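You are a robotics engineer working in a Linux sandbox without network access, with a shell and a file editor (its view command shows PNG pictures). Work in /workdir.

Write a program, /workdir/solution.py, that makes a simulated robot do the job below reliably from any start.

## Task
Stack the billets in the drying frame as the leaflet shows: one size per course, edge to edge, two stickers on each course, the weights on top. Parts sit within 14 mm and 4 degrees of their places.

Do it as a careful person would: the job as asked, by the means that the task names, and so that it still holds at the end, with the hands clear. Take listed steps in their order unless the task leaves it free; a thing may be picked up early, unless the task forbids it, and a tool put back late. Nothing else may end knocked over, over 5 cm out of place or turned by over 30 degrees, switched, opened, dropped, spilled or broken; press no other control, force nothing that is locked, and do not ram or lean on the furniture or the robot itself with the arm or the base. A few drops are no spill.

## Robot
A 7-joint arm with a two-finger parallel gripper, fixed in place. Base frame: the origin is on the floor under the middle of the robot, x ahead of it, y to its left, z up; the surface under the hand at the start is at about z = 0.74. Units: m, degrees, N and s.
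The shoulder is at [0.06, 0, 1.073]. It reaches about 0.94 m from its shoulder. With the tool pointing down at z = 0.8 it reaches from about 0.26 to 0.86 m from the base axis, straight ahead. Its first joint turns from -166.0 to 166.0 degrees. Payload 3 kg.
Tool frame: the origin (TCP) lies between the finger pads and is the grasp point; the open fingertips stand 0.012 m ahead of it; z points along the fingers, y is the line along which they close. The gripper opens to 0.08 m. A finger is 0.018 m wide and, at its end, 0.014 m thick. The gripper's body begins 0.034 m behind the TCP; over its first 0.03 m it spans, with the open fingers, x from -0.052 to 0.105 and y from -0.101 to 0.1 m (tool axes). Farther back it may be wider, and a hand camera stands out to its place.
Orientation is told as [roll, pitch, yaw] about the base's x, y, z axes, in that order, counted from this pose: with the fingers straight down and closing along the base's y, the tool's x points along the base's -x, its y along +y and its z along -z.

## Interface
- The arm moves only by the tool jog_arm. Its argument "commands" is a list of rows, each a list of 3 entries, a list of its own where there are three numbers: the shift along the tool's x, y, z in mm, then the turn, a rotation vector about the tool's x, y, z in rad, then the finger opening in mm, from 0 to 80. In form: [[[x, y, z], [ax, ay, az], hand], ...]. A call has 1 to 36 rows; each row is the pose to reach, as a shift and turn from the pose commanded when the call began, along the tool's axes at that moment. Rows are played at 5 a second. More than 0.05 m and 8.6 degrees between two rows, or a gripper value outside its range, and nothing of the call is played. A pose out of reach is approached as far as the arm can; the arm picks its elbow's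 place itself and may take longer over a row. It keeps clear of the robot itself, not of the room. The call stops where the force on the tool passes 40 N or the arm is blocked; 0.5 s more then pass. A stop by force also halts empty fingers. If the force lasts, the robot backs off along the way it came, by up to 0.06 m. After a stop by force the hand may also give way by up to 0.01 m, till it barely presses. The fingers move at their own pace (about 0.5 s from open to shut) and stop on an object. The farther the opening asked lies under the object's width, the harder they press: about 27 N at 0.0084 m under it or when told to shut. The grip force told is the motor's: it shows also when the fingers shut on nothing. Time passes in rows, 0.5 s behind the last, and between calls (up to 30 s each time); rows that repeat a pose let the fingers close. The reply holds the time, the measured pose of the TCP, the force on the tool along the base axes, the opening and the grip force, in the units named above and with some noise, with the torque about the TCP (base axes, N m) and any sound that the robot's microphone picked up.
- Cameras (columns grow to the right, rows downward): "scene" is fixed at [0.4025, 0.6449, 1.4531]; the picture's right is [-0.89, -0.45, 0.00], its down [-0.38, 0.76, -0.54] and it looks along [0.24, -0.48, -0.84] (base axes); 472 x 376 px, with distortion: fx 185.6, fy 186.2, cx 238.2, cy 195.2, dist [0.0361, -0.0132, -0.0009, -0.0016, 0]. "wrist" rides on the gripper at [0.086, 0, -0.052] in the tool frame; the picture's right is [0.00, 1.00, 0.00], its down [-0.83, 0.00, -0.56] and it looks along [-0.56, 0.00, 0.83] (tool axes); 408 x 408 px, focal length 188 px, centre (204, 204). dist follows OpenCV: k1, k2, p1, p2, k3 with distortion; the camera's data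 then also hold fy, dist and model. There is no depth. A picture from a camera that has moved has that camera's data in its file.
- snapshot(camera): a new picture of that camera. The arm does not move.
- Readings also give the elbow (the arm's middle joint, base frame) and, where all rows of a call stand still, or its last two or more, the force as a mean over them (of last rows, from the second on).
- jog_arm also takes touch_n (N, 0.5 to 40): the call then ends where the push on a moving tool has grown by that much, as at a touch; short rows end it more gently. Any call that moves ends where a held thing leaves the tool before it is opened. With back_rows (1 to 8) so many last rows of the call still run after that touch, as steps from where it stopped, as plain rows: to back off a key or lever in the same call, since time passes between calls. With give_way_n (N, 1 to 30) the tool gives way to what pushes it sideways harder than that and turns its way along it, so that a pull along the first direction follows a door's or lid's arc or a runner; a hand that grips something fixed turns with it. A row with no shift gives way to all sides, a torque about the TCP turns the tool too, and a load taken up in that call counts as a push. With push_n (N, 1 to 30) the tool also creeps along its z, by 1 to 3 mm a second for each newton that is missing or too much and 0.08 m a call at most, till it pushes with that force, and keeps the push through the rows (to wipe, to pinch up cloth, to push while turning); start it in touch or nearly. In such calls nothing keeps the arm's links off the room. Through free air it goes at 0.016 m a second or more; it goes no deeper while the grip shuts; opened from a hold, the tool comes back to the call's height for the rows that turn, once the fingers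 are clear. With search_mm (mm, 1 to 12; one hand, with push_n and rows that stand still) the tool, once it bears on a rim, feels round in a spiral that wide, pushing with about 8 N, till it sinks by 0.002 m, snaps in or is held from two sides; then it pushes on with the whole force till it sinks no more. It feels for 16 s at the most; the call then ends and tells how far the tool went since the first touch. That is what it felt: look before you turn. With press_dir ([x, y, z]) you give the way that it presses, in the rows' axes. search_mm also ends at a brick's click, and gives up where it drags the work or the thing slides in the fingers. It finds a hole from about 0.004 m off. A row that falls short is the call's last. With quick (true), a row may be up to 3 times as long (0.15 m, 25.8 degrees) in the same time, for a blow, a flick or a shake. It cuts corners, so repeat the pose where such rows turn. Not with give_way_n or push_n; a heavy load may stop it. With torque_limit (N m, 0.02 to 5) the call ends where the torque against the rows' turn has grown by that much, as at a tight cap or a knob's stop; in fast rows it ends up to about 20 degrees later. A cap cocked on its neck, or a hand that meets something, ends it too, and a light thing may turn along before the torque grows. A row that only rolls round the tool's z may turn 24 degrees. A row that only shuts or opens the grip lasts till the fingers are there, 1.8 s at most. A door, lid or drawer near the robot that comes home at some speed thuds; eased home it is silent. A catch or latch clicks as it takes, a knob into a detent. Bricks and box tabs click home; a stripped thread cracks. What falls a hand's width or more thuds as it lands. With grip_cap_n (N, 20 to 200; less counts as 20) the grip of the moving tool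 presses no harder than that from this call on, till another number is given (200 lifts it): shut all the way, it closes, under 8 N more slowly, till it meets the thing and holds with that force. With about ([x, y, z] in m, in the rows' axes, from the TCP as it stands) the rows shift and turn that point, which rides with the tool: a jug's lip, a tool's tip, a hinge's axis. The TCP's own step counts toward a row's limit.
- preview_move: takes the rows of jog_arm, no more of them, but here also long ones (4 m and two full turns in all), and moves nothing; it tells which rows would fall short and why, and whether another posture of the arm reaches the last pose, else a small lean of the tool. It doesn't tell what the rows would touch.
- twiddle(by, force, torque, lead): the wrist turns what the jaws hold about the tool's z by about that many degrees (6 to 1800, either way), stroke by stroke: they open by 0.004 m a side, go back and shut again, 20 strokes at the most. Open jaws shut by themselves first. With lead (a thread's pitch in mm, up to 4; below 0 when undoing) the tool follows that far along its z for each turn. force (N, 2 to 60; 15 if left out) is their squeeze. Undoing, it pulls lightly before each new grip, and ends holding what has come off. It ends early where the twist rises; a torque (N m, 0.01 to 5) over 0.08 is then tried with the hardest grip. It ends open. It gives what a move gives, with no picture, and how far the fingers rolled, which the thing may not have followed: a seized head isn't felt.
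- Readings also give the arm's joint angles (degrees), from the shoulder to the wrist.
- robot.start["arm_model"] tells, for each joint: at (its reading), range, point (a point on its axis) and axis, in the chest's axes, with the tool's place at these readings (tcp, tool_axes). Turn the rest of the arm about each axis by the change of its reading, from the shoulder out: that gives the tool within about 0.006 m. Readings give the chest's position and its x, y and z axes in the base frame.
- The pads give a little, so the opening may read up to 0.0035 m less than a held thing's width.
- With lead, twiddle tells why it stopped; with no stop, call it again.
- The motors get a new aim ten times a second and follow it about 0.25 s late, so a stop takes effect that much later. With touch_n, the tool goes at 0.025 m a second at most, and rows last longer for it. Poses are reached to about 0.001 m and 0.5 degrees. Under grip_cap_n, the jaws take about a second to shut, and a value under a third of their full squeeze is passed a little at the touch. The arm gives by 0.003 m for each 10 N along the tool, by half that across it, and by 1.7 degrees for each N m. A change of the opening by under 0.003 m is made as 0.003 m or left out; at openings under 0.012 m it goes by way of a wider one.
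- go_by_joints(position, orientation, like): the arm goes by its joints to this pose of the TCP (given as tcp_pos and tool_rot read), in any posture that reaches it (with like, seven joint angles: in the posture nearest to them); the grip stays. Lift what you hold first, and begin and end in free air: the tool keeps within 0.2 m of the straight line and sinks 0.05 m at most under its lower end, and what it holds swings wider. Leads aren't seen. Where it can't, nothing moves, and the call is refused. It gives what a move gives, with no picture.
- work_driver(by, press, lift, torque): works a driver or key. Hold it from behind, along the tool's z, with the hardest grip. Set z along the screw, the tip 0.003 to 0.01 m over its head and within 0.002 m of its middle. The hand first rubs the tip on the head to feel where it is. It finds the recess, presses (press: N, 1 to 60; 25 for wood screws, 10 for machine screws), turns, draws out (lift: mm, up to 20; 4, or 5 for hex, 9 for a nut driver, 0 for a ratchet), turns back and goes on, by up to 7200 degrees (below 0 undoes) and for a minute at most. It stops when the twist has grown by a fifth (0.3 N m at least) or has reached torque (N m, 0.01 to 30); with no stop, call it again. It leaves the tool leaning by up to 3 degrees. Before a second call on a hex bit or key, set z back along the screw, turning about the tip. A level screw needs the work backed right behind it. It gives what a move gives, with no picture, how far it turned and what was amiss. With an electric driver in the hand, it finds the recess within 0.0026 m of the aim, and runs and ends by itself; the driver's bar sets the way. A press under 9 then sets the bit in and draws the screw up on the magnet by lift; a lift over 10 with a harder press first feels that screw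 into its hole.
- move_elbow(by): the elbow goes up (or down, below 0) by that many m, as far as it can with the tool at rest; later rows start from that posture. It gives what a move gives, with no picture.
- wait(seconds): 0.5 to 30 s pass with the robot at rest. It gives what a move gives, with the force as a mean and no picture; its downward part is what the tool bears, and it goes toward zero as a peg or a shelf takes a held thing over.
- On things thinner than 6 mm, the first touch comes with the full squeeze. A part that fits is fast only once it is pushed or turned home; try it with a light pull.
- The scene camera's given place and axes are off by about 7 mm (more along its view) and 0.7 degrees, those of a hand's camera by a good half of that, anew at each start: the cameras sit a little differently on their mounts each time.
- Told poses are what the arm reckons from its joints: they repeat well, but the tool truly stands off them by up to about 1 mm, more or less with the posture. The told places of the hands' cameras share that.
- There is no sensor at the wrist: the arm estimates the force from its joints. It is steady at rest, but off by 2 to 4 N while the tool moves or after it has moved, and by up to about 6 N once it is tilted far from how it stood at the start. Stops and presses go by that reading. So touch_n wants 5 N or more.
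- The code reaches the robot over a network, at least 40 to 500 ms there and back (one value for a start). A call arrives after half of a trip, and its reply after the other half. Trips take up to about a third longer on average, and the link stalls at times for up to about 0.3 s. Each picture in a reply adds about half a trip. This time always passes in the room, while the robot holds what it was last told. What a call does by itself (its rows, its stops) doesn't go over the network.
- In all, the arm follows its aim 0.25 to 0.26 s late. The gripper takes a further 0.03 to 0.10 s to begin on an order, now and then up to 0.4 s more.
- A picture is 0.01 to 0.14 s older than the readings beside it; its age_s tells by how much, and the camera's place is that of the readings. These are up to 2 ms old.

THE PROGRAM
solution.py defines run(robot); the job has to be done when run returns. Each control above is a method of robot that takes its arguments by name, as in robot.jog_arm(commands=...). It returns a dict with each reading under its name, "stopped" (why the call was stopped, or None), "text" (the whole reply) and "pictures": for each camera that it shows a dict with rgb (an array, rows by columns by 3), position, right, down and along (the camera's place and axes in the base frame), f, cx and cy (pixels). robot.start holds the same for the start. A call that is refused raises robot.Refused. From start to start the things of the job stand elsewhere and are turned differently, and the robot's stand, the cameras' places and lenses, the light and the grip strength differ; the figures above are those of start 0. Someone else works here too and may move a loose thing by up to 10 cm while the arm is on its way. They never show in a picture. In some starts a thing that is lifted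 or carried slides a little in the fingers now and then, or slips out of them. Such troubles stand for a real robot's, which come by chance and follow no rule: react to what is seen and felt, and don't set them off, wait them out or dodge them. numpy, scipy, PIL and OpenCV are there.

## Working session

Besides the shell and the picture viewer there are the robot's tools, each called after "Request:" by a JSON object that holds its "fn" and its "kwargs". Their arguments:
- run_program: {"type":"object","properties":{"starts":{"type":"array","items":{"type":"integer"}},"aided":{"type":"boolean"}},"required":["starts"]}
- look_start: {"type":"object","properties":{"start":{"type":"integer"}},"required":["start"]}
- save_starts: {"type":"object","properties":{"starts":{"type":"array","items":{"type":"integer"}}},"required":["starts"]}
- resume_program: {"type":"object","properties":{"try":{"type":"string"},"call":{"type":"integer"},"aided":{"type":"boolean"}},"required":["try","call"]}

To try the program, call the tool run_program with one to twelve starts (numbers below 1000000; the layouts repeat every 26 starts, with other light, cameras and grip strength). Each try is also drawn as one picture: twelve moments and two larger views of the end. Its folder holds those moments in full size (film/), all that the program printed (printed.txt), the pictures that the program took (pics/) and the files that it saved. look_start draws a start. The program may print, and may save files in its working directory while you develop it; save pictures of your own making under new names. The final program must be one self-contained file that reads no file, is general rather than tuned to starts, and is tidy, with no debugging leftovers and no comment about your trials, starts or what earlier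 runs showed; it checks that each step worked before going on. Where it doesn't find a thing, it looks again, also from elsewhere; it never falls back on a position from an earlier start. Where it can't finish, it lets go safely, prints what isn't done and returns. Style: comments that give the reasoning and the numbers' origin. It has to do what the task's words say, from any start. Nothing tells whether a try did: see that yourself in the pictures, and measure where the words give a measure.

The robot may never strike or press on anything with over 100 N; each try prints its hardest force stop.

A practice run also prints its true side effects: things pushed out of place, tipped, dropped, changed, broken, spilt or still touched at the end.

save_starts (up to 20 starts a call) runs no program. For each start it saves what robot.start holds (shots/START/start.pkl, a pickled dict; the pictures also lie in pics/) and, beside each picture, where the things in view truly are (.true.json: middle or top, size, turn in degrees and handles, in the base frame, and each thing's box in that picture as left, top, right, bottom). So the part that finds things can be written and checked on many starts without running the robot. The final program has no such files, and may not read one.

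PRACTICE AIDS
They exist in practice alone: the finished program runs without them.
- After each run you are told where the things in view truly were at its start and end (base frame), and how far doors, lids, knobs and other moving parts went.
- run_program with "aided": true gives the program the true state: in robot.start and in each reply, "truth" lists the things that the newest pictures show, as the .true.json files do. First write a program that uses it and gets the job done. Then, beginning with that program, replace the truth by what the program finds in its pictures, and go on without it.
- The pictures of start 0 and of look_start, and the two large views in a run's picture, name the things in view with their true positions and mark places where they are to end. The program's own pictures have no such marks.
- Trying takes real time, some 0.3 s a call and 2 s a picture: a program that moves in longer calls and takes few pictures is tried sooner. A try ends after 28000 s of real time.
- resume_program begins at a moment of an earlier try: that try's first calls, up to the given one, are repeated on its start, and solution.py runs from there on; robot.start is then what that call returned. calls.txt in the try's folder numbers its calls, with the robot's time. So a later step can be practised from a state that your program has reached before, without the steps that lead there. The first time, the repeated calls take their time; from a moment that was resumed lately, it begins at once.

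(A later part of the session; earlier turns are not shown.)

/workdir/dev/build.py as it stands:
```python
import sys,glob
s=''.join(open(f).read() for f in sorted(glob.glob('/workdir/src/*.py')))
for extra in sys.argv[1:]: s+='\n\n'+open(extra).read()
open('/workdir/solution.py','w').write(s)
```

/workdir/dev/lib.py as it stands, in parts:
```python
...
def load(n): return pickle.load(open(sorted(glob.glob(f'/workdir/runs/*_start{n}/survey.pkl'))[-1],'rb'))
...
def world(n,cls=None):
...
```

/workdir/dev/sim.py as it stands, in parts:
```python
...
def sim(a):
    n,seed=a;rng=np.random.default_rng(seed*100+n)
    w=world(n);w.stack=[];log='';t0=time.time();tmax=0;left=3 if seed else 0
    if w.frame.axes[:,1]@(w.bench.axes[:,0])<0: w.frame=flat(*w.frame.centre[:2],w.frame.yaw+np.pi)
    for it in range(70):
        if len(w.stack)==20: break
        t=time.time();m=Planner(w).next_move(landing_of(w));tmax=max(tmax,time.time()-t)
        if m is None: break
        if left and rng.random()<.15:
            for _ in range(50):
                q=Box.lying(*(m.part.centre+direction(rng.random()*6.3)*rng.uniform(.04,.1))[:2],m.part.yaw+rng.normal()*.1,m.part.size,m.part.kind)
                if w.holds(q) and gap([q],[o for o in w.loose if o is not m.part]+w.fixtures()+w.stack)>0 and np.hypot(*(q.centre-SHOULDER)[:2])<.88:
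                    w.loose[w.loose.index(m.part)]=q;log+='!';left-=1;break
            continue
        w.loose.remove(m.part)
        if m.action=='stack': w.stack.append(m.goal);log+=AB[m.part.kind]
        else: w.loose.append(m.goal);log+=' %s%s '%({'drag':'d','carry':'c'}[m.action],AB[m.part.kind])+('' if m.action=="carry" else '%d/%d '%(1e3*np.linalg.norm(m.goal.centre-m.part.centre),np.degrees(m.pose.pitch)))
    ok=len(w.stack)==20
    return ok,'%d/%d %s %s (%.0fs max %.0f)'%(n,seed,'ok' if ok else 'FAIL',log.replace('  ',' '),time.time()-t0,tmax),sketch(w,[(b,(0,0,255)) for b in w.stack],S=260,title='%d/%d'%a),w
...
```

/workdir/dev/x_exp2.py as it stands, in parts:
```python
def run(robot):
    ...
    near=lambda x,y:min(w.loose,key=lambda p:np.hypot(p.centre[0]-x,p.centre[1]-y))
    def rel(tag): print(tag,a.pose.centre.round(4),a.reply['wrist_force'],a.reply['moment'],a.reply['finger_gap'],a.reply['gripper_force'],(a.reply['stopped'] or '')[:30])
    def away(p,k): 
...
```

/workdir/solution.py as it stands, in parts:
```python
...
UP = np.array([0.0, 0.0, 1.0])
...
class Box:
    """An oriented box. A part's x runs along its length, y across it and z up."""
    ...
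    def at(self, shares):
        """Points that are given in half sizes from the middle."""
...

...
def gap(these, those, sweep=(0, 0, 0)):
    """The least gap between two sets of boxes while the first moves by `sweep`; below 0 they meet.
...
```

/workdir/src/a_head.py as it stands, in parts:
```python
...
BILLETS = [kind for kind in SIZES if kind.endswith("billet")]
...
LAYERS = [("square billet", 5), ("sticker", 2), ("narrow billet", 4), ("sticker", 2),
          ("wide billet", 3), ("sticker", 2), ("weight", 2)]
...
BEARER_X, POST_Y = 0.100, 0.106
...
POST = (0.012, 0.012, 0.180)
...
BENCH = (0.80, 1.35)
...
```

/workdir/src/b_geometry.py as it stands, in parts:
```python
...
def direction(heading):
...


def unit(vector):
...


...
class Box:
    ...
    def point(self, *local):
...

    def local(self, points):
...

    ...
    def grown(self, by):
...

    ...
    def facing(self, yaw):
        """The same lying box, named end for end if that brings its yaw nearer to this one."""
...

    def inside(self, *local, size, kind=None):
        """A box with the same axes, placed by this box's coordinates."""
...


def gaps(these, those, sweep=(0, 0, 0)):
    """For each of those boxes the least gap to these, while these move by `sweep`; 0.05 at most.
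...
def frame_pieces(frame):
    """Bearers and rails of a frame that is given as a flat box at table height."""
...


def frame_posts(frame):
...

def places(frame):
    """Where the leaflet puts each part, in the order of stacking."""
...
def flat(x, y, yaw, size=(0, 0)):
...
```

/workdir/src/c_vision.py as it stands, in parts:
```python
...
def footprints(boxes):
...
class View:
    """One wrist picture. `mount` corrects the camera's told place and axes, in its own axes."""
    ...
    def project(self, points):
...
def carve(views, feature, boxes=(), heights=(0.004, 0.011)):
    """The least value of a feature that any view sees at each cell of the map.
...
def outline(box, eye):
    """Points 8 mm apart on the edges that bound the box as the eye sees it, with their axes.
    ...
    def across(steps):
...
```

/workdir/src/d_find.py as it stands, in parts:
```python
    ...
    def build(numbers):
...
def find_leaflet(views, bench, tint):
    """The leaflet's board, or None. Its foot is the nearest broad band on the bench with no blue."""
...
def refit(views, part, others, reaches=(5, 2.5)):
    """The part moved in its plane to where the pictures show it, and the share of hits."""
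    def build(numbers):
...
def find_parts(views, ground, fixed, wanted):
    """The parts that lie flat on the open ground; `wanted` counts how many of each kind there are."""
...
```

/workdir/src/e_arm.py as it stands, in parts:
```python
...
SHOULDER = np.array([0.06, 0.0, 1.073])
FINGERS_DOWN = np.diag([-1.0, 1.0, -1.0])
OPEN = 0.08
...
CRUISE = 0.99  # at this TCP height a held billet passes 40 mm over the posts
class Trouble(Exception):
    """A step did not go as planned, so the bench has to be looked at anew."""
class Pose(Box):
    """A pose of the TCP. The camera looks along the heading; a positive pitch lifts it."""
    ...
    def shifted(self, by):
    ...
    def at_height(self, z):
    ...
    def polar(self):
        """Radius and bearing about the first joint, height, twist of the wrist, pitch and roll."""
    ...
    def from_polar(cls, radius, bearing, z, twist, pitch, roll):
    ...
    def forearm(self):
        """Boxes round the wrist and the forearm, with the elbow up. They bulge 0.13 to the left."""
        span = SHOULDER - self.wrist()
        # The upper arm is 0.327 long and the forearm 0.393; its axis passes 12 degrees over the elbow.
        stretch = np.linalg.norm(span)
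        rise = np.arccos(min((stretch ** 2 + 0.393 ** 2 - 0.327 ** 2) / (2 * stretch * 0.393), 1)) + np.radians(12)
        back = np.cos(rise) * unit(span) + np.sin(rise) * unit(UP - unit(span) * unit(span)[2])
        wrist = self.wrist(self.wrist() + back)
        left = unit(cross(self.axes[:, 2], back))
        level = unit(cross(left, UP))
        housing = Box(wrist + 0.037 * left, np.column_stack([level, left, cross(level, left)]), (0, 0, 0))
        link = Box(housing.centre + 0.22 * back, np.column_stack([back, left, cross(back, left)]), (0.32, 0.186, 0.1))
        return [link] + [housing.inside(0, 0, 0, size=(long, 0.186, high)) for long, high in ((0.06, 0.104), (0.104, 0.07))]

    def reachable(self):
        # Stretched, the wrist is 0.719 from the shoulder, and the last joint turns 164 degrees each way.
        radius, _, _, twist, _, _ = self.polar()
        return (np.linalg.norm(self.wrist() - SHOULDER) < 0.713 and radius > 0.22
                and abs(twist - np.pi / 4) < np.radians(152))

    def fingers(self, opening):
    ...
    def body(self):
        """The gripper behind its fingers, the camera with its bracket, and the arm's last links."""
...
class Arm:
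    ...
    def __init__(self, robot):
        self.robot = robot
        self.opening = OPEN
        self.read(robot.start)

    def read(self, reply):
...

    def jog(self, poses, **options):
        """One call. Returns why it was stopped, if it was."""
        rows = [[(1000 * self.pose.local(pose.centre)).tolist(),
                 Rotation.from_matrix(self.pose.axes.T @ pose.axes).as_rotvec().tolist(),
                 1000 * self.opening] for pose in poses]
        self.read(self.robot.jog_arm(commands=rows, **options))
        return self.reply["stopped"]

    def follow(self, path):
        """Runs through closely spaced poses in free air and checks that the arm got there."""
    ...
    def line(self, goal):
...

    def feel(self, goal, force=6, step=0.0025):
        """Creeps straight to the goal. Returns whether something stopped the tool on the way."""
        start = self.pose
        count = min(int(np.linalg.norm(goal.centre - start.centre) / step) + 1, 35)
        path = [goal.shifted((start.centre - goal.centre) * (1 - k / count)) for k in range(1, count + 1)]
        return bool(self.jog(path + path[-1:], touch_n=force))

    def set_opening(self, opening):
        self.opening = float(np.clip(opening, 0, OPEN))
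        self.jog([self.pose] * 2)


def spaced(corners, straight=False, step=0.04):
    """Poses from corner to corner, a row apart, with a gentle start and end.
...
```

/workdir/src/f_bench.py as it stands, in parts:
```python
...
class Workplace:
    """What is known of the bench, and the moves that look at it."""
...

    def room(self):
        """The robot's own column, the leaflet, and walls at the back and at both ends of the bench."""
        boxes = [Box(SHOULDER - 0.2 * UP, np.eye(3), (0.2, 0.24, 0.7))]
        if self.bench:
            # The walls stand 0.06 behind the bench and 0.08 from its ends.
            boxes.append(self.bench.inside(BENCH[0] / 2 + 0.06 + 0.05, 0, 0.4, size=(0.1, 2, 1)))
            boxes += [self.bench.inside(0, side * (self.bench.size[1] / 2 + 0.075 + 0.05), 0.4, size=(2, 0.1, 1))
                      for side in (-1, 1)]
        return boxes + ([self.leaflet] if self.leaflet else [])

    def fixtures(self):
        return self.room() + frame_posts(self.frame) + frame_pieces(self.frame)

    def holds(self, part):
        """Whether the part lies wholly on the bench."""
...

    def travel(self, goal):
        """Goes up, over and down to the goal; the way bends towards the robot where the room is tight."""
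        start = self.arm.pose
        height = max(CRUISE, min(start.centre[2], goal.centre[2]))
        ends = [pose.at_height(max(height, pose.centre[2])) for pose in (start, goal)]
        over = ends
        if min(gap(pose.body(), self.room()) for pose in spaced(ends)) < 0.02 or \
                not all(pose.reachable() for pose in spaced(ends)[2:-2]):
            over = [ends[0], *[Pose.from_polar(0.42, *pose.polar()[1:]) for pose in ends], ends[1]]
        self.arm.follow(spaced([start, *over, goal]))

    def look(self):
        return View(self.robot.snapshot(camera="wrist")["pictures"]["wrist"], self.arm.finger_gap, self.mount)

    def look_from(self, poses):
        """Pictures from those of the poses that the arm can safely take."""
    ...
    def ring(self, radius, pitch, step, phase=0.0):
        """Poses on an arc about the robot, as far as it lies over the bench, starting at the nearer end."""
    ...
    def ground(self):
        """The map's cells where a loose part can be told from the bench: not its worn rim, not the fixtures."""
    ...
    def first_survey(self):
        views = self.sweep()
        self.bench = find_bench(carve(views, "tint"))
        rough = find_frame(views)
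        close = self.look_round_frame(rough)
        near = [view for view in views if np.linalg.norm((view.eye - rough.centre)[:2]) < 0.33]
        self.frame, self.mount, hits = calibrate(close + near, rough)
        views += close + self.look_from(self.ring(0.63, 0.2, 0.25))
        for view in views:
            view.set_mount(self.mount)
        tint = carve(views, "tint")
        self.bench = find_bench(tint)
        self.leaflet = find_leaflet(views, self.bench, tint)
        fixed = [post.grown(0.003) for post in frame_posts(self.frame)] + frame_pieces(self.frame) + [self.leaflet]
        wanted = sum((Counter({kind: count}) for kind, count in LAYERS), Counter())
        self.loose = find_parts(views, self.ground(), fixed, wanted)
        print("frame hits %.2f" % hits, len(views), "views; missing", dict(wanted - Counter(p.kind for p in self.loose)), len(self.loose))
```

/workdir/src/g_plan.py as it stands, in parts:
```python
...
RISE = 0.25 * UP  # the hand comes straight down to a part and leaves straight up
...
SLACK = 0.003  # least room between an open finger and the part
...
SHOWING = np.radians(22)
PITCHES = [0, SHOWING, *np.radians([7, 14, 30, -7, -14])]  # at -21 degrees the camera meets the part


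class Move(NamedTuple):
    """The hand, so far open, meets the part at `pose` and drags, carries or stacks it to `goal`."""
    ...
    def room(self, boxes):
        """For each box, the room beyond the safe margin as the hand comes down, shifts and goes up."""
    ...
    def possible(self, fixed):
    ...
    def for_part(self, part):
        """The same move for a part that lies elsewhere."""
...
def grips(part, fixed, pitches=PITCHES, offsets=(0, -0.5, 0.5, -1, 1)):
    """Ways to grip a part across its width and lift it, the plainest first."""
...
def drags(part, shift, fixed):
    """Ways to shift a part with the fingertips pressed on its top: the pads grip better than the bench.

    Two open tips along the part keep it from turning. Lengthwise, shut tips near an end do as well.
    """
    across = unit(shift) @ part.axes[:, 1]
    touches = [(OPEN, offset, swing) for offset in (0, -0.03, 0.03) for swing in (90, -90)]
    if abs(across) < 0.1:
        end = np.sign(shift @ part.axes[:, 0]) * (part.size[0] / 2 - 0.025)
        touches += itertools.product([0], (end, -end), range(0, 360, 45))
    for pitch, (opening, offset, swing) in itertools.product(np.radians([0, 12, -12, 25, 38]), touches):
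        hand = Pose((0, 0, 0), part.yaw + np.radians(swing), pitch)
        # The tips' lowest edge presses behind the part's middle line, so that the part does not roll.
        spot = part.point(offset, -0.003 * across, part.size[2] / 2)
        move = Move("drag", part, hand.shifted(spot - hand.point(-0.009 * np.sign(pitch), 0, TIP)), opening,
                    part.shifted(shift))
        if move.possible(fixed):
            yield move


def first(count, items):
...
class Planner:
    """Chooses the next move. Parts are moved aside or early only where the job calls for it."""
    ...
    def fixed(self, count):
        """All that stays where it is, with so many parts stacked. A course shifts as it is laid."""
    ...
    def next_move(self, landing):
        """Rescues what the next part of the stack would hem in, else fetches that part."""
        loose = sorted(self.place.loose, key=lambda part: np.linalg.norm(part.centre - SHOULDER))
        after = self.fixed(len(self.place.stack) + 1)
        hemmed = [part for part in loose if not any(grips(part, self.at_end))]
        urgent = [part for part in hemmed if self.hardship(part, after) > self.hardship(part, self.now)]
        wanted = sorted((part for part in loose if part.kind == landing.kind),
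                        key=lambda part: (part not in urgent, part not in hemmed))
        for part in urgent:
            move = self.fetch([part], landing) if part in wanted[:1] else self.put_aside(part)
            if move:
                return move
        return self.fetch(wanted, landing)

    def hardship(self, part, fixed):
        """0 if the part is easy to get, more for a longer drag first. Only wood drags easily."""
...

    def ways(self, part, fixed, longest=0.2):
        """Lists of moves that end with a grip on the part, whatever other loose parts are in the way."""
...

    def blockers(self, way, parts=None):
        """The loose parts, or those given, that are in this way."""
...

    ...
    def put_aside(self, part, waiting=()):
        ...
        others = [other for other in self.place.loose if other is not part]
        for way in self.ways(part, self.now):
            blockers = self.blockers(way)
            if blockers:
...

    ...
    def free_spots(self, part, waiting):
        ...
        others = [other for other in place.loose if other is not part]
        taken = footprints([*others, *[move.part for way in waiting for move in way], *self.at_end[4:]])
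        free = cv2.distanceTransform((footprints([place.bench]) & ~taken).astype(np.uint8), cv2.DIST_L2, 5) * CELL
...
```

```bash
cd /workdir && cat > dev/fixleaf.py <<'E'
exec(open('/workdir/dev/lib.py').read())
from multiprocessing import Pool
W=pickle.load(open('dev/worlds.pkl','rb'))
def f(n):
    w=world(n);V=[View(y['pic'],.08,w.mount) for y in load(n)];t=time.time();L=find_leaflet(V,w.bench,carve(V,'tint'))
    foot=lambda b:w.bench.local(b.point(-.15,0,0))[:2]*1e3
    return n,(L.centre,L.axes,L.size,None),'%d %s>%s %.1f'%(n,foot(w.leaflet).round(),foot(L).round(),np.degrees(L.yaw-w.bench.yaw))
with Pool(2) as p:
    for n,L,s in p.imap(f,range(26)): W[n]['leaflet']=L;print(s,end='; ')
pickle.dump(W,open('dev/worlds.pkl','wb'))
E
OMP_NUM_THREADS=1 python dev/fixleaf.py
python - <<'E'
p='/workdir/src/g_plan.py';s=open(p).read()
s=s.replace("np.radians([0, 12, -12, 25, 38]), touches):","PRESS_PITCHES, touches):")
s=s.replace('''meets the part

''','''meets the part
PRESS_PITCHES = np.radians([0, 12, -12, 25, -28, 38])  # and at -35 the bench

''',1)
open(p,'w').write(s)
p='/workdir/src/e_arm.py';s=open(p).read()
s=s.replace("np.radians(152)","np.radians(158)")
open(p,'w').write(s)
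E
OMP_NUM_THREADS=1 OPENBLAS_NUM_THREADS=1 timeout 450 python dev/sim.py "[0]" "[6,13,15,17,20,21,22,23,24,25]"
```

```text
0 [192.  -1.]>[192.  -1.] -0.1; 1 [191.   1.]>[191.   1.] -0.9; 2 [195.   4.]>[195.   4.] 0.6; 3 [196.   0.]>[197.   0.] 0.0; 4 [196.  -0.]>[196.   4.] -0.1; 5 [174.  -6.]>[174.  -6.] 1.4; 6 [196.  -1.]>[196.  -1.] 0.7; 7 [195.   0.]>[195.   0.] -0.1; 8 [194.   3.]>[194.  47.] 0.3; 9 [192. -15.]>[192. -15.] 0.5; 10 [158. -94.]>[158. -94.] 3.8; 11 [186.   8.]>[186.   8.] 0.1; 12 [195.   1.]>[195.   1.] 0.2; 13 [194.  -1.]>[194.  -1.] 0.1; 14 [200.   3.]>[200.   3.] -0.0; 15 [160.  -8.]>[159.  40.] 0.9; 16 [184.  14.]>[184.  14.] -0.5; 17 [193.  -0.]>[193.  -0.] 0.1; 18 [198.   0.]>[198.   0.] 0.1; 19 [193.   4.]>[193.   4.] 0.3; 20 [178.  -1.]>[179. -35.] 2.2; 21 [173. -49.]>[173. -49.] 0.1; 22 [198.   3.]>[198.   3.] 0.1; 23 [188. -16.]>[188. -16.] -1.1; 24 [196.   4.]>[196.   4.] 0.1; 25 [193. -15.]>[193. -15.] -0.1; 6/0 FAIL Q cG dG 30/0 cG Q cN QQ dQ 130/12 QssNNNN ds 29/0 s ds 29/0 sWW cG dW 54/0 W ds 30/12 s (83s max 7)
13/0 ok QQ cN dW 30/12 Q cW Q cQ QssNNN ds 104/38 N ds 80/25 s ds 29/-12 sWWW ds 55/0 s ds 105/12 sG dG 30/0 G (56s max 4)
15/0 ok Q cQ cW QQQ cs dG 80/12 cG cs dG 80/12 cG QssNNNNssWWWssGG (45s max 6)
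17/0 ok QQ cG QQ dQ 29/0 QssNNN dN 55/0 NssWW cG dW 30/25 W ds 80/25 s ds 79/-28 s dG 80/0 G dG 29/0 G (81s max 9)
20/0 FAIL QQ cG QQQssNNN cG dN 29/0 NssWW dW 54/38 Ws ds 30/-28 s dG 104/12 G cG cG cG cG cG cG cG cG cG cG cG cG cG cG cG cG cG cG cG cG cG cG cG cG cG cG cG cG cG cG cG cG cG cG cG cG cG cG cG cG cG cG cG cG cG  (152s max 5)
21/0 ok Q cG Q dG 54/38 cG QQQssNNN dN 54/0 NssWW cW W ds 80/-12 s ds 79/25 ds 55/0 sGG (44s max 5)
22/0 ok QQ cG QQQssNNN dN 54/0 Ns ds 79/25 sWW dW 180/0 W ds 54/-28 s ds 55/12 sG dG 55/0 G (65s max 8)
```

```bash
cd /workdir && python - <<'E'
p='/workdir/src/g_plan.py';s=open(p).read()
old=s[s.index("    def ways(self"):s.index("    def blockers")]
new='''    def shifts(self, part, fixed, longest):
        """Straight ways along which the part itself can slide, the shortest first."""
        for length in np.arange(0.03, longest, 0.025):
            for angle in np.radians([90, -90, 0, 180, 45, -45, 135, -135]):
                shift = length * direction(part.yaw + angle)
                if self.place.holds(part.shifted(shift)) and gap([part.grown(-0.003)], fixed, shift) > 0:
                    yield shift

    def ways(self, part, fixed, longest=0.2):
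        """Lists of moves that end with a grip on the part, whatever other loose parts are in the way."""
        for grip in grips(part, fixed):
            yield [grip]
        for shift in self.shifts(part, fixed, longest):
            # A drag falls up to 12 mm short, and the grip has to work from there too.
            then = [grip for grip in grips(part.shifted(shift), fixed, PITCHES[:3], [0])
                    if grip.for_part(grip.part.shifted(-0.012 * unit(shift))).possible(fixed)]
            yield from map(list, itertools.product(first(2 if then else 0, drags(part, shift, fixed)), then))

    def detours(self, part):
        """Ways that take two drags."""
        for shift in self.shifts(part, self.now, 0.14):
            for drag in first(1, drags(part, shift, self.now)):
                yield from ([drag, *way] for way in first(3, self.ways(drag.goal, self.now, 0.11)))

'''
s=s.replace(old,new)
s=s.replace('''        for way in self.ways(part, self.now):
            blockers''','''        for way in self.ways(part, self.now) if any(self.ways(part, self.now)) else first(9, self.detours(part)):
            blockers''')
s=s.replace("if self.hardship(part, after) > self.hardship(part, self.now)]","if self.hardship(part, after) > min(self.hardship(part, self.now), 2)]")
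open(p,'w').write(s)
p='/workdir/src/f_bench.py';s=open(p).read()
s=s.replace("Box(SHOULDER - 0.2 * UP, np.eye(3), (0.2, 0.24, 0.7))","Box(SHOULDER - 0.25 * UP, np.eye(3), (0.16, 0.16, 0.5))")
open(p,'w').write(s)
p='/workdir/src/e_arm.py';s=open(p).read()
s=s.replace("radius > 0.22","radius > 0.2")
open(p,'w').write(s)
E
sed -i 's/range(70)/range(45)/' dev/sim.py
OMP_NUM_THREADS=1 OPENBLAS_NUM_THREADS=1 timeout 550 python dev/sim.py "[0]" "[6,19,20,23,24,25]"
```

```text
6/0 FAIL Q cG dG 30/0 cG Q cN QQ dQ 130/12 QssNNNN ds 29/0 s ds 29/0 sWW cG dW 54/0 W ds 30/12 s (175s max 9)
19/0 FAIL  cQ cs cN QQQQQssNNNNssWW dW 30/25 W cs cs cs cs cs cs cs cs cs cs cs cs cs cs cs cs cs cs cs cs cs cs cs cs cs  (114s max 8)
20/0 ok QQ cG QQQssNNN cG dN 29/0 NssWW dW 54/38 Ws ds 30/-28 s dG 104/12 G dG 30/12 G (53s max 5)
23/0 ok QQQQQssNNN dN 54/0 NssWW dW 54/25 Ws ds 30/-12 sG dG 55/0 G (48s max 3)
24/0 ok  cG dG 30/0 dG 55/0 cG cs ds 30/38 QQQQQssNN dN 55/0 N ds 79/38 cN NssWW dW 54/25 Ws ds 30/0 sGG (67s max 16)
25/0 ok  cG QQQQQssNNN dN 54/0 NssWW dW 55/38 W ds 80/12 s ds 55/25 sG dG 30/0 G (47s max 3)
2 failed
```

```bash
cd /workdir && python - <<'E'
exec(open('dev/lib.py').read())
w=pickle.load(open('/tmp/fail6_0.pkl','rb'));P=Planner(w);p=[p for p in w.loose if p.kind=='sticker'][0]
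fx=P.fixed(0);names=['col','back','w1','w2','leaf']+['post']*4+['fr']*4
print(w.frame.local(p.centre),np.degrees(p.yaw-w.frame.yaw),gap([p],[w.leaflet]))
import collections
for shift in (-.06*p.axes[:,1]*np.sign(p.axes[:,1]@w.bench.axes[:,0]), .1*p.axes[:,0],-.1*p.axes[:,0]):
    out=[]
    for m in drags(p,shift,[w.room()[1]]):
        r=m.room(fx);out.append((round(r.min()*1e3),names[r.argmin()],round(np.degrees(m.pose.pitch)),m.opening,round(np.degrees(m.pose.polar()[3]))))
    print(shift.round(2),len(out),sorted(out)[::-1][:6])
w=pickle.load(open('/tmp/fail19_0.pkl','rb'));P=Planner(w);L=P.places[16];p=[p for p in w.loose if p.kind=='sticker'][0]
g=next(grips(p,[],[SHOWING],[0]))
for L in P.places[16:18]:
  for h in (0,np.pi):
    m=g.for_part(L.facing(L.yaw+h));print(m.pose.polar().round(2),m.pose.reachable(),(m.room(w.fixtures())*1e3).round())
print([(len(first(3,grips(p,P.now,[SHOWING],[0]))),Pose(p.centre,0).polar()[:2].round(2)) for p in w.loose])
E
```

```text
[ 0.29344417 -0.10190522  0.008     ] -86.6905031197327 0.02108792320749979
[-0.04 -0.04 -0.  ] 9 [(-20, 'post', -28, 0.08, 14), (-22, 'post', 25, 0.08, 194), (-34, 'post', 38, 0.08, 194), (-41, 'post', 38, 0.08, 196), (-45, 'post', 38, 0.08, 198), (-45, 'post', 25, 0.08, 196)]
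[ 0.07 -0.07 -0.  ] 9 [(-30, 'post', 25, 0, 147), (-33, 'post', -28, 0, -33), (-34, 'post', 38, 0, 191), (-45, 'post', 25, 0, 191), (-46, 'post', 38, 0, 146), (-49, 'post', 38, 0.08, 194)]
[-0.07  0.07  0.  ] 24 [(-1, 'post', -12, 0, 11), (-5, 'leaf', -28, 0, 56), (-16, 'leaf', 12, 0, 147), (-16, 'leaf', -12, 0, -33), (-18, 'leaf', 12, 0, 191), (-19, 'post', -28, 0.08, 16)]Traceback (most recent call last):
  File "<stdin>", line 12, in <module>
  File "/workdir/src/g_plan.py", line 63, in grips
    if move.possible(fixed):
       ~~~~~~~~~~~~~^^^^^^^
  File "/workdir/src/g_plan.py", line 37, in possible
    return all(pose.reachable() for pose in ends) and self.room(fixed).min() > 0
                                                      ~~~~~~~~~~~~~~~~~~~~^^
    return umr_minimum(a, axis, None, out, keepdims, initial, where)
ValueError: zero-size array to reduction operation minimum which has no identity
```

```bash
cd /workdir && python - <<'E'
p='/workdir/src/e_arm.py';s=open(p).read()
s=s.replace('''        return [link] + [housing.inside(0, 0, 0, size=(long, 0.186, high)) for long, high in ((0.06, 0.104), (0.104, 0.07))]''','''        # The housing is round, 0.104 across.
        return [link] + [housing.inside(0, 0, 0, size=(long, 0.186, high)) for long, high in ((0.04, 0.104), (0.08, 0.076))]''')
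open(p,'w').write(s)
exec(open('dev/lib.py').read())
w=pickle.load(open('/tmp/fail19_0.pkl','rb'));P=Planner(w);L=P.places[16];p=[p for p in w.loose if p.kind=='sticker'][0]
g=next(grips(p,[w.leaflet],[SHOWING],[0]))
for L in P.places[16:18]:
  for h in (0,np.pi):
    m=g.for_part(L.facing(L.yaw+h));print(m.pose.polar().round(2),m.pose.reachable(),(m.room(w.fixtures())*1e3).round(),gaps(w.room()[:1],m.pose.body(),-RISE).round(3))
E
```

```text
[ 0.23 -0.11  0.89  1.49  0.38  0.  ] True [-24.  45.  45.  45.  45.  45.  23.  45.  45.  45.  45.  45.  45.] [ 0.044  0.05   0.05   0.05   0.05   0.029  0.001 -0.019]
[ 0.23 -0.13  0.89 -1.63  0.38  0.  ] True [ 4. 45. 45. 45. 45. 23. 45. 45. 45. 45. 45. 45. 45.] [0.033 0.05  0.05  0.05  0.05  0.045 0.02  0.009]
[ 0.43 -0.14  0.89  1.53  0.38  0.  ] True [45. 45. 45. 45. 45. 45. 45. 45. 23. 45. 45. 45. 45.] [0.05 0.05 0.05 0.05 0.05 0.05 0.05 0.05]
[ 0.43 -0.16  0.89 -1.6   0.38  0.  ] True [45. 45. 45. 45. 45. 45. 45. 23. 45. 45. 45. 45. 45.] [0.05 0.05 0.05 0.05 0.05 0.05 0.05 0.05]
```

```bash
cd /workdir && python - <<'E'
p='/workdir/src/f_bench.py';s=open(p).read()
old=s[s.index("    def room(self)"):s.index("    def fixtures")]
new='''    def room(self):
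        """The leaflet, and the walls that stand 0.06 behind the bench and 0.08 from its ends."""
        if not self.bench:
            return []
        walls = [self.bench.inside(BENCH[0] / 2 + 0.06 + 0.05, 0, 0.4, size=(0.1, 2, 1))]
        walls += [self.bench.inside(0, side * (self.bench.size[1] / 2 + 0.075 + 0.05), 0.4, size=(2, 0.1, 1))
                  for side in (-1, 1)]
        return walls + ([self.leaflet] if self.leaflet else [])

'''
s=s.replace(old,new)
old=s[s.index("    def travel(self"):s.index("    def look(self)")]
new='''    def travel(self, goal):
        """Goes up, over and down to the goal; the way bends towards the robot where the room is tight."""
        def clear(pose):
            held = self.arm.carried(pose)
            return pose.reachable() and gap(pose.body() + held, self.room()) > 0.02 and gap(held, [COLUMN]) > 0.02

        start = self.arm.pose
        height = max(CRUISE, min(start.centre[2], goal.centre[2]))
        over = [pose.at_height(max(height, pose.centre[2])) for pose in (start, goal)]
        if not all(map(clear, spaced(over)[2:-2])):
            over[1:1] = [Pose.from_polar(0.45, *pose.polar()[1:]) for pose in over]
        self.arm.follow(spaced([start, *over, goal]))

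'''
s=s.replace(old,new)
s=s.replace('''        print("frame hits %.2f" % hits, len(views), "views; missing", dict(wanted - Counter(p.kind for p in self.loose)), len(self.loose))''','''        if self.frame.axes[:, 1] @ self.bench.axes[:, 0] < 0:
            self.frame = flat(*self.frame.centre[:2], self.frame.yaw + np.pi)
        note("survey", hits, dict(wanted - Counter(p.kind for p in self.loose)))  # DEV''')
open(p,'w').write(s)
p='/workdir/src/e_arm.py';s=open(p).read()
s=s.replace('''FINGERS_DOWN =''','''COLUMN = Box(SHOULDER - 0.2 * UP, np.eye(3), (0.18, 0.22, 0.7))  # the robot's own first links
FINGERS_DOWN =''',1)
s=s.replace('''        self.opening = OPEN
        self.read''','''        self.opening = OPEN
        self.held = None  # a box in the tool's frame
        self.read''')
s=s.replace('''    def jog(self''','''    def take(self, part):
        """From now on the part rides with the tool."""
        self.held = Box(self.pose.local(part.centre), self.pose.axes.T @ part.axes, part.size, part.kind)

    def carried(self, pose):
        """The held part, if any, as it would lie with the tool at this pose."""
        held = self.held
        return [Box(pose.point(*held.centre), pose.axes @ held.axes, held.size, held.kind)] if held else []

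    def jog(self''')
old=s[s.index("    def feel("):s.index("    def set_opening")]
new='''    def feel(self, goal, force=6, step=0.0025):
        """Creeps straight to the goal. Returns whether something stopped the tool on the way."""
        start = self.pose
        count = int(np.linalg.norm(goal.centre - start.centre) / step) + 1
        path = [goal.shifted((start.centre - goal.centre) * (1 - k / count)) for k in range(1, count + 1)] + [goal]
        return any(self.jog(path[k:k + 36], touch_n=force) for k in range(0, len(path), 36))

'''
s=s.replace(old,new)
open(p,'w').write(s)
p='/workdir/src/g_plan.py';s=open(p).read()
s=s.replace("*self.at_end[4:]])","place.leaflet, *frame_pieces(place.frame), *self.places])")
open(p,'w').write(s)
E
cat > src/h_work.py <<'E'


# ---------------------------------------------------------------------------------- stacking

POST_GAP = 2 * POST_Y - POST[0]  # the room for a course between the posts
FINGER_GAP = 0.018  # a billet is set down this far from its neighbour: a finger and its way to open


class Stacker(Workplace):
    """Carries out the planner's moves."""

    def course(self):
        """The billets of the course that is being laid."""
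        kind = places(self.frame)[len(self.stack)].kind
        return [part for part in self.stack if part.kind == kind and kind in BILLETS]

    def landing(self):
        """Where the next part is set down. A course starts at the posts, to leave room for a finger."""
        place = places(self.frame)[len(self.stack)]
        if place.kind not in BILLETS:
            return place
        laid, width = len(self.course()), place.size[1]
        y = -POST_GAP / 2 + 0.002 + (laid + 0.5) * width + (FINGER_GAP if laid else 0.003)
        return place.shifted(self.frame.axes[:, 1] * (y - self.frame.local(place.centre)[1]))

    def lower(self, goal):
        """Goes straight down to the goal, by feel from where anything comes near. Returns how far it stopped short."""
        arm = self.arm
        near = self.fixtures() + self.stack
        hand = goal.fingers(arm.finger_gap) + goal.body() + arm.carried(goal)
        free = next((up for up in np.arange(0.035, 0.25, 0.02) if gap([box.shifted(up * UP) for box in hand], near, RISE) > 0.012), 0.25)
        if goal.centre[2] + free < arm.pose.centre[2] - 0.01:
            arm.line(goal.shifted(free * UP))
        elif np.linalg.norm((goal.centre - arm.pose.centre)[:2]) > 0.0007:
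            arm.line(goal.at_height(arm.pose.centre[2]))
        touched = arm.feel(goal, force=8, step=0.004)
        return arm.pose.centre[2] - goal.centre[2] if touched else 0

    def lift(self):
        arm = self.arm
        arm.line(arm.pose.at_height(max(CRUISE, arm.pose.centre[2])))

    def locate(self, move, least):
        """The move for its part as it is seen now."""
        others = [part for part in self.loose if part is not move.part] + self.stack + self.fixtures()[3:]
        view = self.look()
        seen, hits = refit([view], move.part, others, (8, 4, 2.5))
        keep("locate", view, move.part, others)  # DEV
        note(" see", (move.part.local(seen.centre) * 1e3)[:2], np.degrees(seen.yaw - move.part.yaw), hits)  # DEV
        if hits < least:
            raise Trouble(f"a {move.part.kind} is not where it was")
        self.loose[self.loose.index(move.part)] = seen
        return move.for_part(seen)

    def approach(self, move):
        """Brings the hand just over the part. It looks from high up and, as things get moved, again from close by."""
        self.arm.opening = OPEN
        self.travel(move.pose.at_height(CRUISE))
        move = self.locate(move, 0.6)
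        if self.lower(move.pose.shifted(0.08 * UP)):
            raise Trouble("the hand met something over the part")
        return self.locate(move, 0.3)

    def pick(self, move):
        move = self.approach(move)
        arm, width = self.arm, move.part.size[1]
        around = [part for part in self.loose if part is not move.part] + self.stack + self.fixtures()
        arm.set_opening(width + 2 * np.clip(gap(move.pose.fingers(width), around, RISE) / 2, SLACK, 0.008))
        if self.lower(move.pose) > 0.002:
            raise Trouble("a finger came down on something")
        arm.set_opening(0)
        note(" grip", arm.finger_gap * 1e3, arm.reply["gripper_force"])  # DEV
        if not -0.0035 < arm.finger_gap - width < 0.002:
            raise Trouble(f"the fingers did not close on the {move.part.kind}")
        self.loose.remove(move.part)
        arm.take(move.part)
        self.lift()
        return move

    def set_down(self, pose):
        """Lowers the held part till it rests, lets go and lifts the hand."""
        arm = self.arm
        if self.lower(pose.shifted(0.004 * UP)) > 0.004 or not arm.feel(pose.shifted(-0.005 * UP), step=0.0015):
            raise Trouble("the part did not come to rest where it should")
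        note(" down", (arm.pose.centre - pose.centre) * 1e3)  # DEV
        arm.set_opening(arm.finger_gap + 0.005)
        arm.held = None
        self.lift()

    def carry(self, move):
        put = self.pick(move).put(move.goal, self.fixtures())
        self.travel(put.pose.at_height(CRUISE))
        self.set_down(put.pose)
        self.loose.append(move.goal)

    def drag(self, move):
        arm, shift = self.arm, move.shift
        move = self.approach(move)
        arm.set_opening(move.opening)
        if self.lower(move.pose.shifted(0.004 * UP)) or not arm.feel(move.pose.shifted(-0.005 * UP), step=0.0015):
            raise Trouble(f"the fingers did not meet the {move.part.kind}'s top")
        note(" top", (arm.pose.centre - move.pose.centre) * 1e3)  # DEV
        start, count = arm.pose, int(np.linalg.norm(shift) / 0.006) + 1
        path = [start] * 4 + [start.shifted(shift * k / count) for k in range(1, count + 1)]
        arm.jog(path[:35] + path[-1:], push_n=18 if move.part.kind == "weight" else 8,
                press_dir=(-UP @ start.axes).tolist())
        note(" dragged", (arm.pose.centre - start.centre - shift) * 1e3, arm.reply["wrist_force"], arm.reply["stopped"])  # DEV
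        self.loose[self.loose.index(move.part)] = move.part.shifted((arm.pose.centre - start.centre) * (1, 1, 0))
        self.lift()

    def push(self, billet, side, way):
        """Shut fingers, set beside the billet's middle on this side of the frame, push it so far across."""
        arm, across = self.arm, side * self.frame.axes[:, 1]
        beside = billet.shifted(across * (billet.size[1] / 2 + 0.014))
        poses = [grip.pose for grip in grips(beside, self.room(), [SHOWING, -0.001], [0])]
        pose = min(poses, key=lambda pose: (pose.pitch != SHOWING, abs(pose.polar()[3] - arm.pose.polar()[3])))
        arm.opening = 0
        self.travel(pose.shifted(0.007 * across).at_height(CRUISE))
        if self.lower(pose.shifted(0.007 * across)) > 0.003:
            raise Trouble("a finger came down on the stack")
        arm.feel(pose.shifted(-way * across), force=12, step=0.002)
        note(" push", (arm.pose.centre - pose.shifted(-way * across).centre) @ across * 1e3, np.array(arm.reply["wrist_force"]) @ across, bool(arm.reply["stopped"]))  # DEV
        arm.line(arm.pose.shifted(0.004 * across))
        arm.opening = OPEN
        self.lift()

    def stack_part(self, move):
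        arm, landing = self.arm, move.goal
        put = self.pick(move).put(landing, self.fixtures())
        self.travel(put.pose.at_height(CRUISE))
        keep("held", self.look(), arm.carried(arm.pose)[0], self.stack)  # DEV
        if landing.kind in BILLETS:
            # Past the post tops it keeps 8 mm farther from them than where it lands.
            inward = -0.008 * np.sign(self.frame.local(landing.centre)[1]) * self.frame.axes[:, 1]
            if self.lower(put.pose.shifted(inward + 0.024 * UP)):
                raise Trouble("the billet met something over the stack")
        self.set_down(put.pose)
        course = self.course() + [landing]
        self.stack.append(landing)
        keep("placed", self.look(), landing, self.stack)  # DEV
        if len(course) > 1:
            self.push(landing, 1, FINGER_GAP + 0.0005)
            self.stack[-1] = landing.shifted(-FINGER_GAP * self.frame.axes[:, 1])
        if len(course) == dict(LAYERS)[landing.kind] and landing.kind in BILLETS:
            nominal = places(self.frame)[:len(self.stack)]
            self.push(course[0], -1, (POST_GAP - len(course) * landing.size[1]) / 2 - 0.002)
            self.stack = nominal
            keep("course", self.look(), landing, self.stack)  # DEV

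    def work(self):
        self.first_survey()
        while len(self.stack) < len(places(self.frame)):
            move = Planner(self).next_move(self.landing())
            note(len(self.stack), move.action, move.part.kind, move.part.centre * 1e3, np.degrees(move.pose.pitch), move.shift * 1e3, self.arm.reply["clock"])  # DEV
            try:
                {"drag": self.drag, "carry": self.carry, "stack": self.stack_part}[move.action](move)
            except Trouble as trouble:
                note("TROUBLE", trouble, self.arm.reply["text"][:300])  # DEV
                if self.arm.held and self.arm.finger_gap > 0.005:
                    raise
                self.arm.held = None
                self.arm.opening = max(self.arm.opening, self.arm.finger_gap)
                self.lift()
                self.arm.opening = OPEN
                self.resurvey()


def run(robot):
    Stacker(robot).work()
E
cat >> src/f_bench.py <<'E'

    def resurvey(self):
        views = self.look_from(self.ring(0.42, 0.35, 0.38)) + self.look_from(self.ring(0.63, 0.2, 0.25))
        fixed = [post.grown(0.003) for post in frame_posts(self.frame)] + frame_pieces(self.frame) + [self.leaflet] + self.stack
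        wanted = Counter(part.kind for part in places(self.frame)[len(self.stack):])
        before = self.loose
        self.loose = find_parts(views, self.ground() & ~footprints(self.stack), fixed, wanted)
        keep("resurvey", views, before, self.stack)  # DEV
        note("resurvey", dict(wanted - Counter(p.kind for p in self.loose)), [(p.kind, p.centre[:2] * 1e3, p.size[2] * 1e3) for p in self.loose if min([np.linalg.norm(p.centre - q.centre) for q in before] + [1]) > 0.006])  # DEV
E
cat > dev/devtools.py <<'E'
import pickle
def _f(x):
    if isinstance(x,(float,np.floating)): return ('%.2f'%x if abs(x)<1 else '%.1f'%x)
    if isinstance(x,(np.ndarray,list,tuple)): return '('+' '.join(_f(y) for y in x)+')'
    return str(x)
_LOG=open('log.txt','w')
def note(*a):
    s=' '.join(map(_f,a));_LOG.write(s if s.startswith(' ') else '\n'+s);_LOG.flush()
def _plain(x):
    if isinstance(x,View): return ('view',x._pic,x.opening,x._mount)
    if isinstance(x,Box): return ('box',x.centre,x.axes,x.size,x.kind)
    if isinstance(x,(list,tuple)): return [_plain(y) for y in x]
    return x
_KEEP=open('keep.pkl','wb')
def keep(tag,*a):
    w=_W[0];pickle.dump((tag,_plain(a),_plain([w.frame,w.bench,w.leaflet,w.loose])),_KEEP);_KEEP.flush()
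_W=[]
_vi=View.__init__
def _init(self,picture,opening,mount): self._pic=picture;_vi(self,picture,opening,mount)
View.__init__=_init
_sm=View.set_mount
def _set(self,m): self._mount=np.array(m);_sm(self,m)
View.set_mount=_set
_wi=Workplace.__init__
def _winit(self,robot): _W.append(self);_wi(self,robot)
Workplace.__init__=_winit
E
cat >> dev/lib.py <<'E'
def note(*a): pass
def keep(*a): pass
def unplain(x):
    if isinstance(x,tuple) and x and isinstance(x[0],str) and x[0]=='view': v=View(*x[1:]);v.rgb=x[1]['rgb'];return v
    if isinstance(x,tuple) and x and isinstance(x[0],str) and x[0]=='box': return Box(*x[1:])
    if isinstance(x,list): return [unplain(y) for y in x]
    return x
def kept(run,tags=None):
    f=open(glob.glob(f'/workdir/runs/{run}*/keep.pkl')[0],'rb')
    while True:
        try: t,a,w=pickle.load(f)
        except Exception: return
        if not tags or t in tags: yield t,unplain(a),unplain(w)
def drawn(v,boxes=(),k=1,gain=1,c=(0,0,255)):
    im=cv2.resize(np.clip(v.rgb[...,::-1]*float(gain),0,255).astype('u1'),None,fx=k,fy=k,interpolation=cv2.INTER_CUBIC)
    for b in boxes:
        for q in v.project(b.at(outline(b,v.eye)[0])):
            if abs(q).max()<500: cv2.circle(im,tuple(int(x) for x in (q+.5)*k),1,c,-1)
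    return im
E
python dev/build.py dev/devtools.py
```

```text
(no output)
```

Request:
{"fn": "run_program", "kwargs": {"starts": [0], "aided": true}}

```text
start 0: the program crashed; ended at 191 s after 92 calls; force stops 0; side effects: none; picture: runs/016_start0/film.png
truly, at the start (base frame, m): drying frame middle [0.529, 0.06, 0.83], turned -91.0 degrees; short square billet middle [0.404, 0.327, 0.755], turned -94.0 degrees; short square billet middle [0.424, 0.486, 0.755], turned -88.0 degrees; short square billet middle [0.457, -0.205, 0.755], turned -87.0 degrees; short square billet middle [0.439, -0.355, 0.755], turned -90.0 degrees; short square billet middle [0.412, -0.542, 0.755], turned -81.0 degrees; short sticker middle [0.656, 0.343, 0.748], turned 139.0 degrees; short sticker middle [0.63, -0.21, 0.748], turned 1.0 degrees; short narrow billet middle [0.402, 0.405, 0.752], turned -90.0 degrees; short narrow billet middle [0.462, 0.652, 0.752], turned -86.0 degrees; short narrow billet middle [0.436, -0.139, 0.752], turned -88.0 degrees; short narrow billet middle [0.527, -0.416, 0.752], turned -91.0 degrees; short sticker middle [0.691, 0.486, 0.748], turned 93.0 degrees; short sticker middle [0.8, -0.298, 0.748], turned -177.0 degrees; short wide billet middle [0.31, 0.105, 0.749], turned 7.0 degrees; short wide billet middle [0.479, 0.57, 0.749], turned -89.0 degrees
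truly, at the end (base frame, m): drying frame middle [0.529, 0.06, 0.83], turned -91.0 degrees; short square billet middle [0.404, 0.327, 0.755], turned -94.0 degrees; short square billet middle [0.424, 0.486, 0.755], turned -88.0 degrees; short square billet middle [0.527, -0.018, 0.785], turned -91.0 degrees; short square billet middle [0.439, -0.355, 0.755], turned -90.0 degrees; short square billet middle [0.412, -0.542, 0.755], turned -81.0 degrees; short sticker middle [0.656, 0.343, 0.748], turned 139.0 degrees; short sticker middle [0.63, -0.21, 0.748], turned 1.0 degrees; short narrow billet middle [0.402, 0.405, 0.752], turned -90.0 degrees; short narrow billet middle [0.462, 0.652, 0.752], turned -86.0 degrees; short narrow billet middle [0.436, -0.139, 0.752], turned -88.0 degrees; short narrow billet middle [0.527, -0.416, 0.752], turned -91.0 degrees; short sticker middle [0.691, 0.486, 0.748], turned 93.0 degrees; short sticker middle [0.8, -0.298, 0.748], turned -177.0 degrees; short wide billet middle [0.31, 0.105, 0.749], turned 7.0 degrees; short wide billet middle [0.479, 0.57, 0.749], turned -89.0 degrees
Traceback (most recent call last):
  File "solution.py", line 1203, in work
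    {"drag": self.drag, "carry": self.carry, "stack": self.stack_part}[move.action](move)
    ~~~~~~~~~~~~~~~~~~~~~~~~~~~~~~~~~~~~~~~~~~~~~~~~~~~~~~~~~~~~~~~~~~~~~~~~~~~~~~~^^^^^^
  File "solution.py", line 1156, in drag
    self.lift()
    ~~~~~~~~~^^
  File "solution.py", line 1088, in lift
    arm.line(arm.pose.at_height(max(CRUISE, arm.pose.centre[2])))
    ~~~~~~~~^^^^^^^^^^^^^^^^^^^^^^^^^^^^^^^^^^^^^^^^^^^^^^^^^^^^^
  File "solution.py", line 679, in line
    self.follow(spaced([self.pose, goal], straight=True))
    ~~~~~~~~~~~^^^^^^^^^^^^^^^^^^^^^^^^^^^^^^^^^^^^^^^^^^
  File "solution.py", line 675, in follow
    raise Trouble(stopped or "the arm fell short")
<run_path>.Trouble: the arm fell short

During handling of the above exception, another exception occurred:

Traceback (most recent call last):
  File "solution.py", line 1216, in run
    Stacker(robot).work()
    ~~~~~~~~~~~~~~~~~~~^^
  File "solution.py", line 1210, in work
    self.lift()
    ~~~~~~~~~^^
  File "solution.py", line 1088, in lift
    arm.line(arm.pose.at_height(max(CRUISE, arm.pose.centre[2])))
    ~~~~~~~~^^^^^^^^^^^^^^^^^^^^^^^^^^^^^^^^^^^^^^^^^^^^^^^^^^^^^
  File "solution.py", line 679, in line
    self.follow(spaced([self.pose, goal], straight=True))
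    ~~~~~~~~~~~^^^^^^^^^^^^^^^^^^^^^^^^^^^^^^^^^^^^^^^^^^
  File "solution.py", line 673, in follow
    stopped = self.jog(path[:count])
  File "solution.py", line 663, in jog
    self.read(self.robot.jog_arm(commands=rows, **options))
              ~~~~~~~~~~~~~~~~~~^^^^^^^^^^^^^^^^^^^^^^^^^^
Refused: 80.10000000000001 is not a number from 0 to 80
```

```bash
cd /workdir && cat runs/016_start0/log.txt; echo; tail -5 runs/016_start0/calls.txt; ls runs/016_start0
```

```text
survey 0.90 {}
0 stack square billet (457.5 -206.6 755.0) -7.0 (0.00 0.00 0.00) 76.8 see (0.46 0.24) 0.25 1.0 see (0.11 -0.24) -0.21 1.0 grip 34.8 27.4 down (0.61 0.09 0.04)
1 carry weight (696.3 56.5 747.0) 14.0 (0.00 0.00 0.00) 125.0 see (-0.03 -0.51) -0.12 0.95 see (0.76 -0.47) 0.13 0.92 grip 24.8 26.8 down (-0.30 0.23 0.18)
1 drag weight (761.9 51.7 747.0) 12.0 (-36.6 41.0 0.00) 163.5 see (-0.18 -0.58) -0.01 1.0 see (0.13 0.19) -0.01 1.0 top (-0.31 0.49 1.2) dragged (6.4 -2.5 -0.40) (6.4 -3.2 17.2) None
TROUBLE the arm fell short clock: 191.0
tcp_pos: [0.7262, 0.0924, 0.9782]
tool_rot: [-0.1, 11.8, -3.4]
wrist_force: [1.0, 0.7, 0.3]
moment: [-0.1, 0.1, 0.08]
finger_gap: 0.0801
gripper_force: 0.1
joint angles: [10.8, 34.2, -4.6, 81.2, 4.6, 76.4, 8.5]
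elbow: [0.303, 0.0401, 1.288]
joints allow a turn about the tool's z of: [12
87 179.6 s jog_arm
88 182.4 s jog_arm
89 184.6 s jog_arm
90 188.4 s jog_arm
91 191.0 s jog_arm
calls.txt
film
film.png
keep.pkl
log.txt
pics
printed.txt
solution.py
```

```bash
cd /workdir && python - <<'E'
p='/workdir/src/h_work.py';s=open(p).read()
s=s.replace('''        arm = self.arm
        arm.line(arm.pose.at_height(max(CRUISE, arm.pose.centre[2])))
''','''        """Goes straight up. The first 30 mm are slow, and end whatever press the arm still holds."""
        arm = self.arm
        if arm.pose.centre[2] < CRUISE - 0.04:
            stopped = arm.jog([arm.pose.shifted(up * UP) for up in (0.004, 0.012, 0.022, 0.03)])
            if stopped:
                raise Trouble(stopped)
        arm.line(arm.pose.at_height(max(CRUISE, arm.pose.centre[2])))
''')
s=s.replace("arm.jog(path[:35] + path[-1:], push_n","arm.jog(path[:34] + path[-1:] * 2, push_n")
s=s.replace("int(np.linalg.norm(shift) / 0.006) + 1","int(np.linalg.norm(shift) / 0.0065) + 1")
s=s.replace("max(self.arm.opening, self.arm.finger_gap)","min(max(self.arm.opening, self.arm.finger_gap), OPEN)")
open(p,'w').write(s)
E
python dev/build.py dev/devtools.py
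```

```text
(no output)
```

Request:
{"fn": "run_program", "kwargs": {"starts": [0], "aided": true}}

```text
start 0: the program crashed; ended at 444 s after 223 calls; force stops 1, the hardest at 43 N; side effects: ds s5 is still touched; picture: runs/017_start0/film.png
truly, at the start (base frame, m): drying frame middle [0.529, 0.06, 0.83], turned -91.0 degrees; short square billet middle [0.404, 0.327, 0.755], turned -94.0 degrees; short square billet middle [0.424, 0.486, 0.755], turned -88.0 degrees; short square billet middle [0.457, -0.205, 0.755], turned -87.0 degrees; short square billet middle [0.439, -0.355, 0.755], turned -90.0 degrees; short square billet middle [0.412, -0.542, 0.755], turned -81.0 degrees; short sticker middle [0.656, 0.343, 0.748], turned 139.0 degrees; short sticker middle [0.63, -0.21, 0.748], turned 1.0 degrees; short narrow billet middle [0.402, 0.405, 0.752], turned -90.0 degrees; short narrow billet middle [0.462, 0.652, 0.752], turned -86.0 degrees; short narrow billet middle [0.436, -0.139, 0.752], turned -88.0 degrees; short narrow billet middle [0.527, -0.416, 0.752], turned -91.0 degrees; short sticker middle [0.691, 0.486, 0.748], turned 93.0 degrees; short sticker middle [0.8, -0.298, 0.748], turned -177.0 degrees; short wide billet middle [0.31, 0.105, 0.749], turned 7.0 degrees; short wide billet middle [0.479, 0.57, 0.749], turned -89.0 degrees
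truly, at the end (base frame, m): drying frame middle [0.528, 0.044, 0.83], turned -91.0 degrees; short square billet middle [0.527, 0.023, 0.785], turned 89.0 degrees; short square billet middle [0.531, 0.071, 0.785], turned -91.0 degrees; short square billet middle [0.527, -0.038, 0.785], turned -91.0 degrees; short square billet middle [0.532, 0.094, 0.815], turned -91.0 degrees; short sticker middle [0.656, 0.343, 0.748], turned 139.0 degrees; short narrow billet middle [0.402, 0.405, 0.752], turned -90.0 degrees; short narrow billet middle [0.462, 0.652, 0.752], turned -86.0 degrees; short narrow billet middle [0.436, -0.139, 0.752], turned -88.0 degrees; short sticker middle [0.691, 0.486, 0.748], turned 93.0 degrees; short sticker middle [0.8, -0.298, 0.748], turned -177.0 degrees; short wide billet middle [0.31, 0.105, 0.749], turned 7.0 degrees; short wide billet middle [0.479, 0.57, 0.749], turned -89.0 degrees; short wide billet middle [0.44, -0.29, 0.749], turned -90.0 degrees; short sticker middle [0.796, 0.337, 0.748], turned 2.0 degrees; short sticker middle [0.684, -0.219, 0.748], turned 6.0 degrees
Traceback (most recent call last):
  File "solution.py", line 1221, in run
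    Stacker(robot).work()
    ~~~~~~~~~~~~~~~~~~~^^
  File "solution.py", line 1208, in work
    {"drag": self.drag, "carry": self.carry, "stack": self.stack_part}[move.action](move)
    ~~~~~~~~~~~~~~~~~~~~~~~~~~~~~~~~~~~~~~~~~~~~~~~~~~~~~~~~~~~~~~~~~~~~~~~~~~~~~~~^^^^^^
  File "solution.py", line 1188, in stack_part
    raise Trouble("the billet met something over the stack")
<run_path>.Trouble: the billet met something over the stack
```

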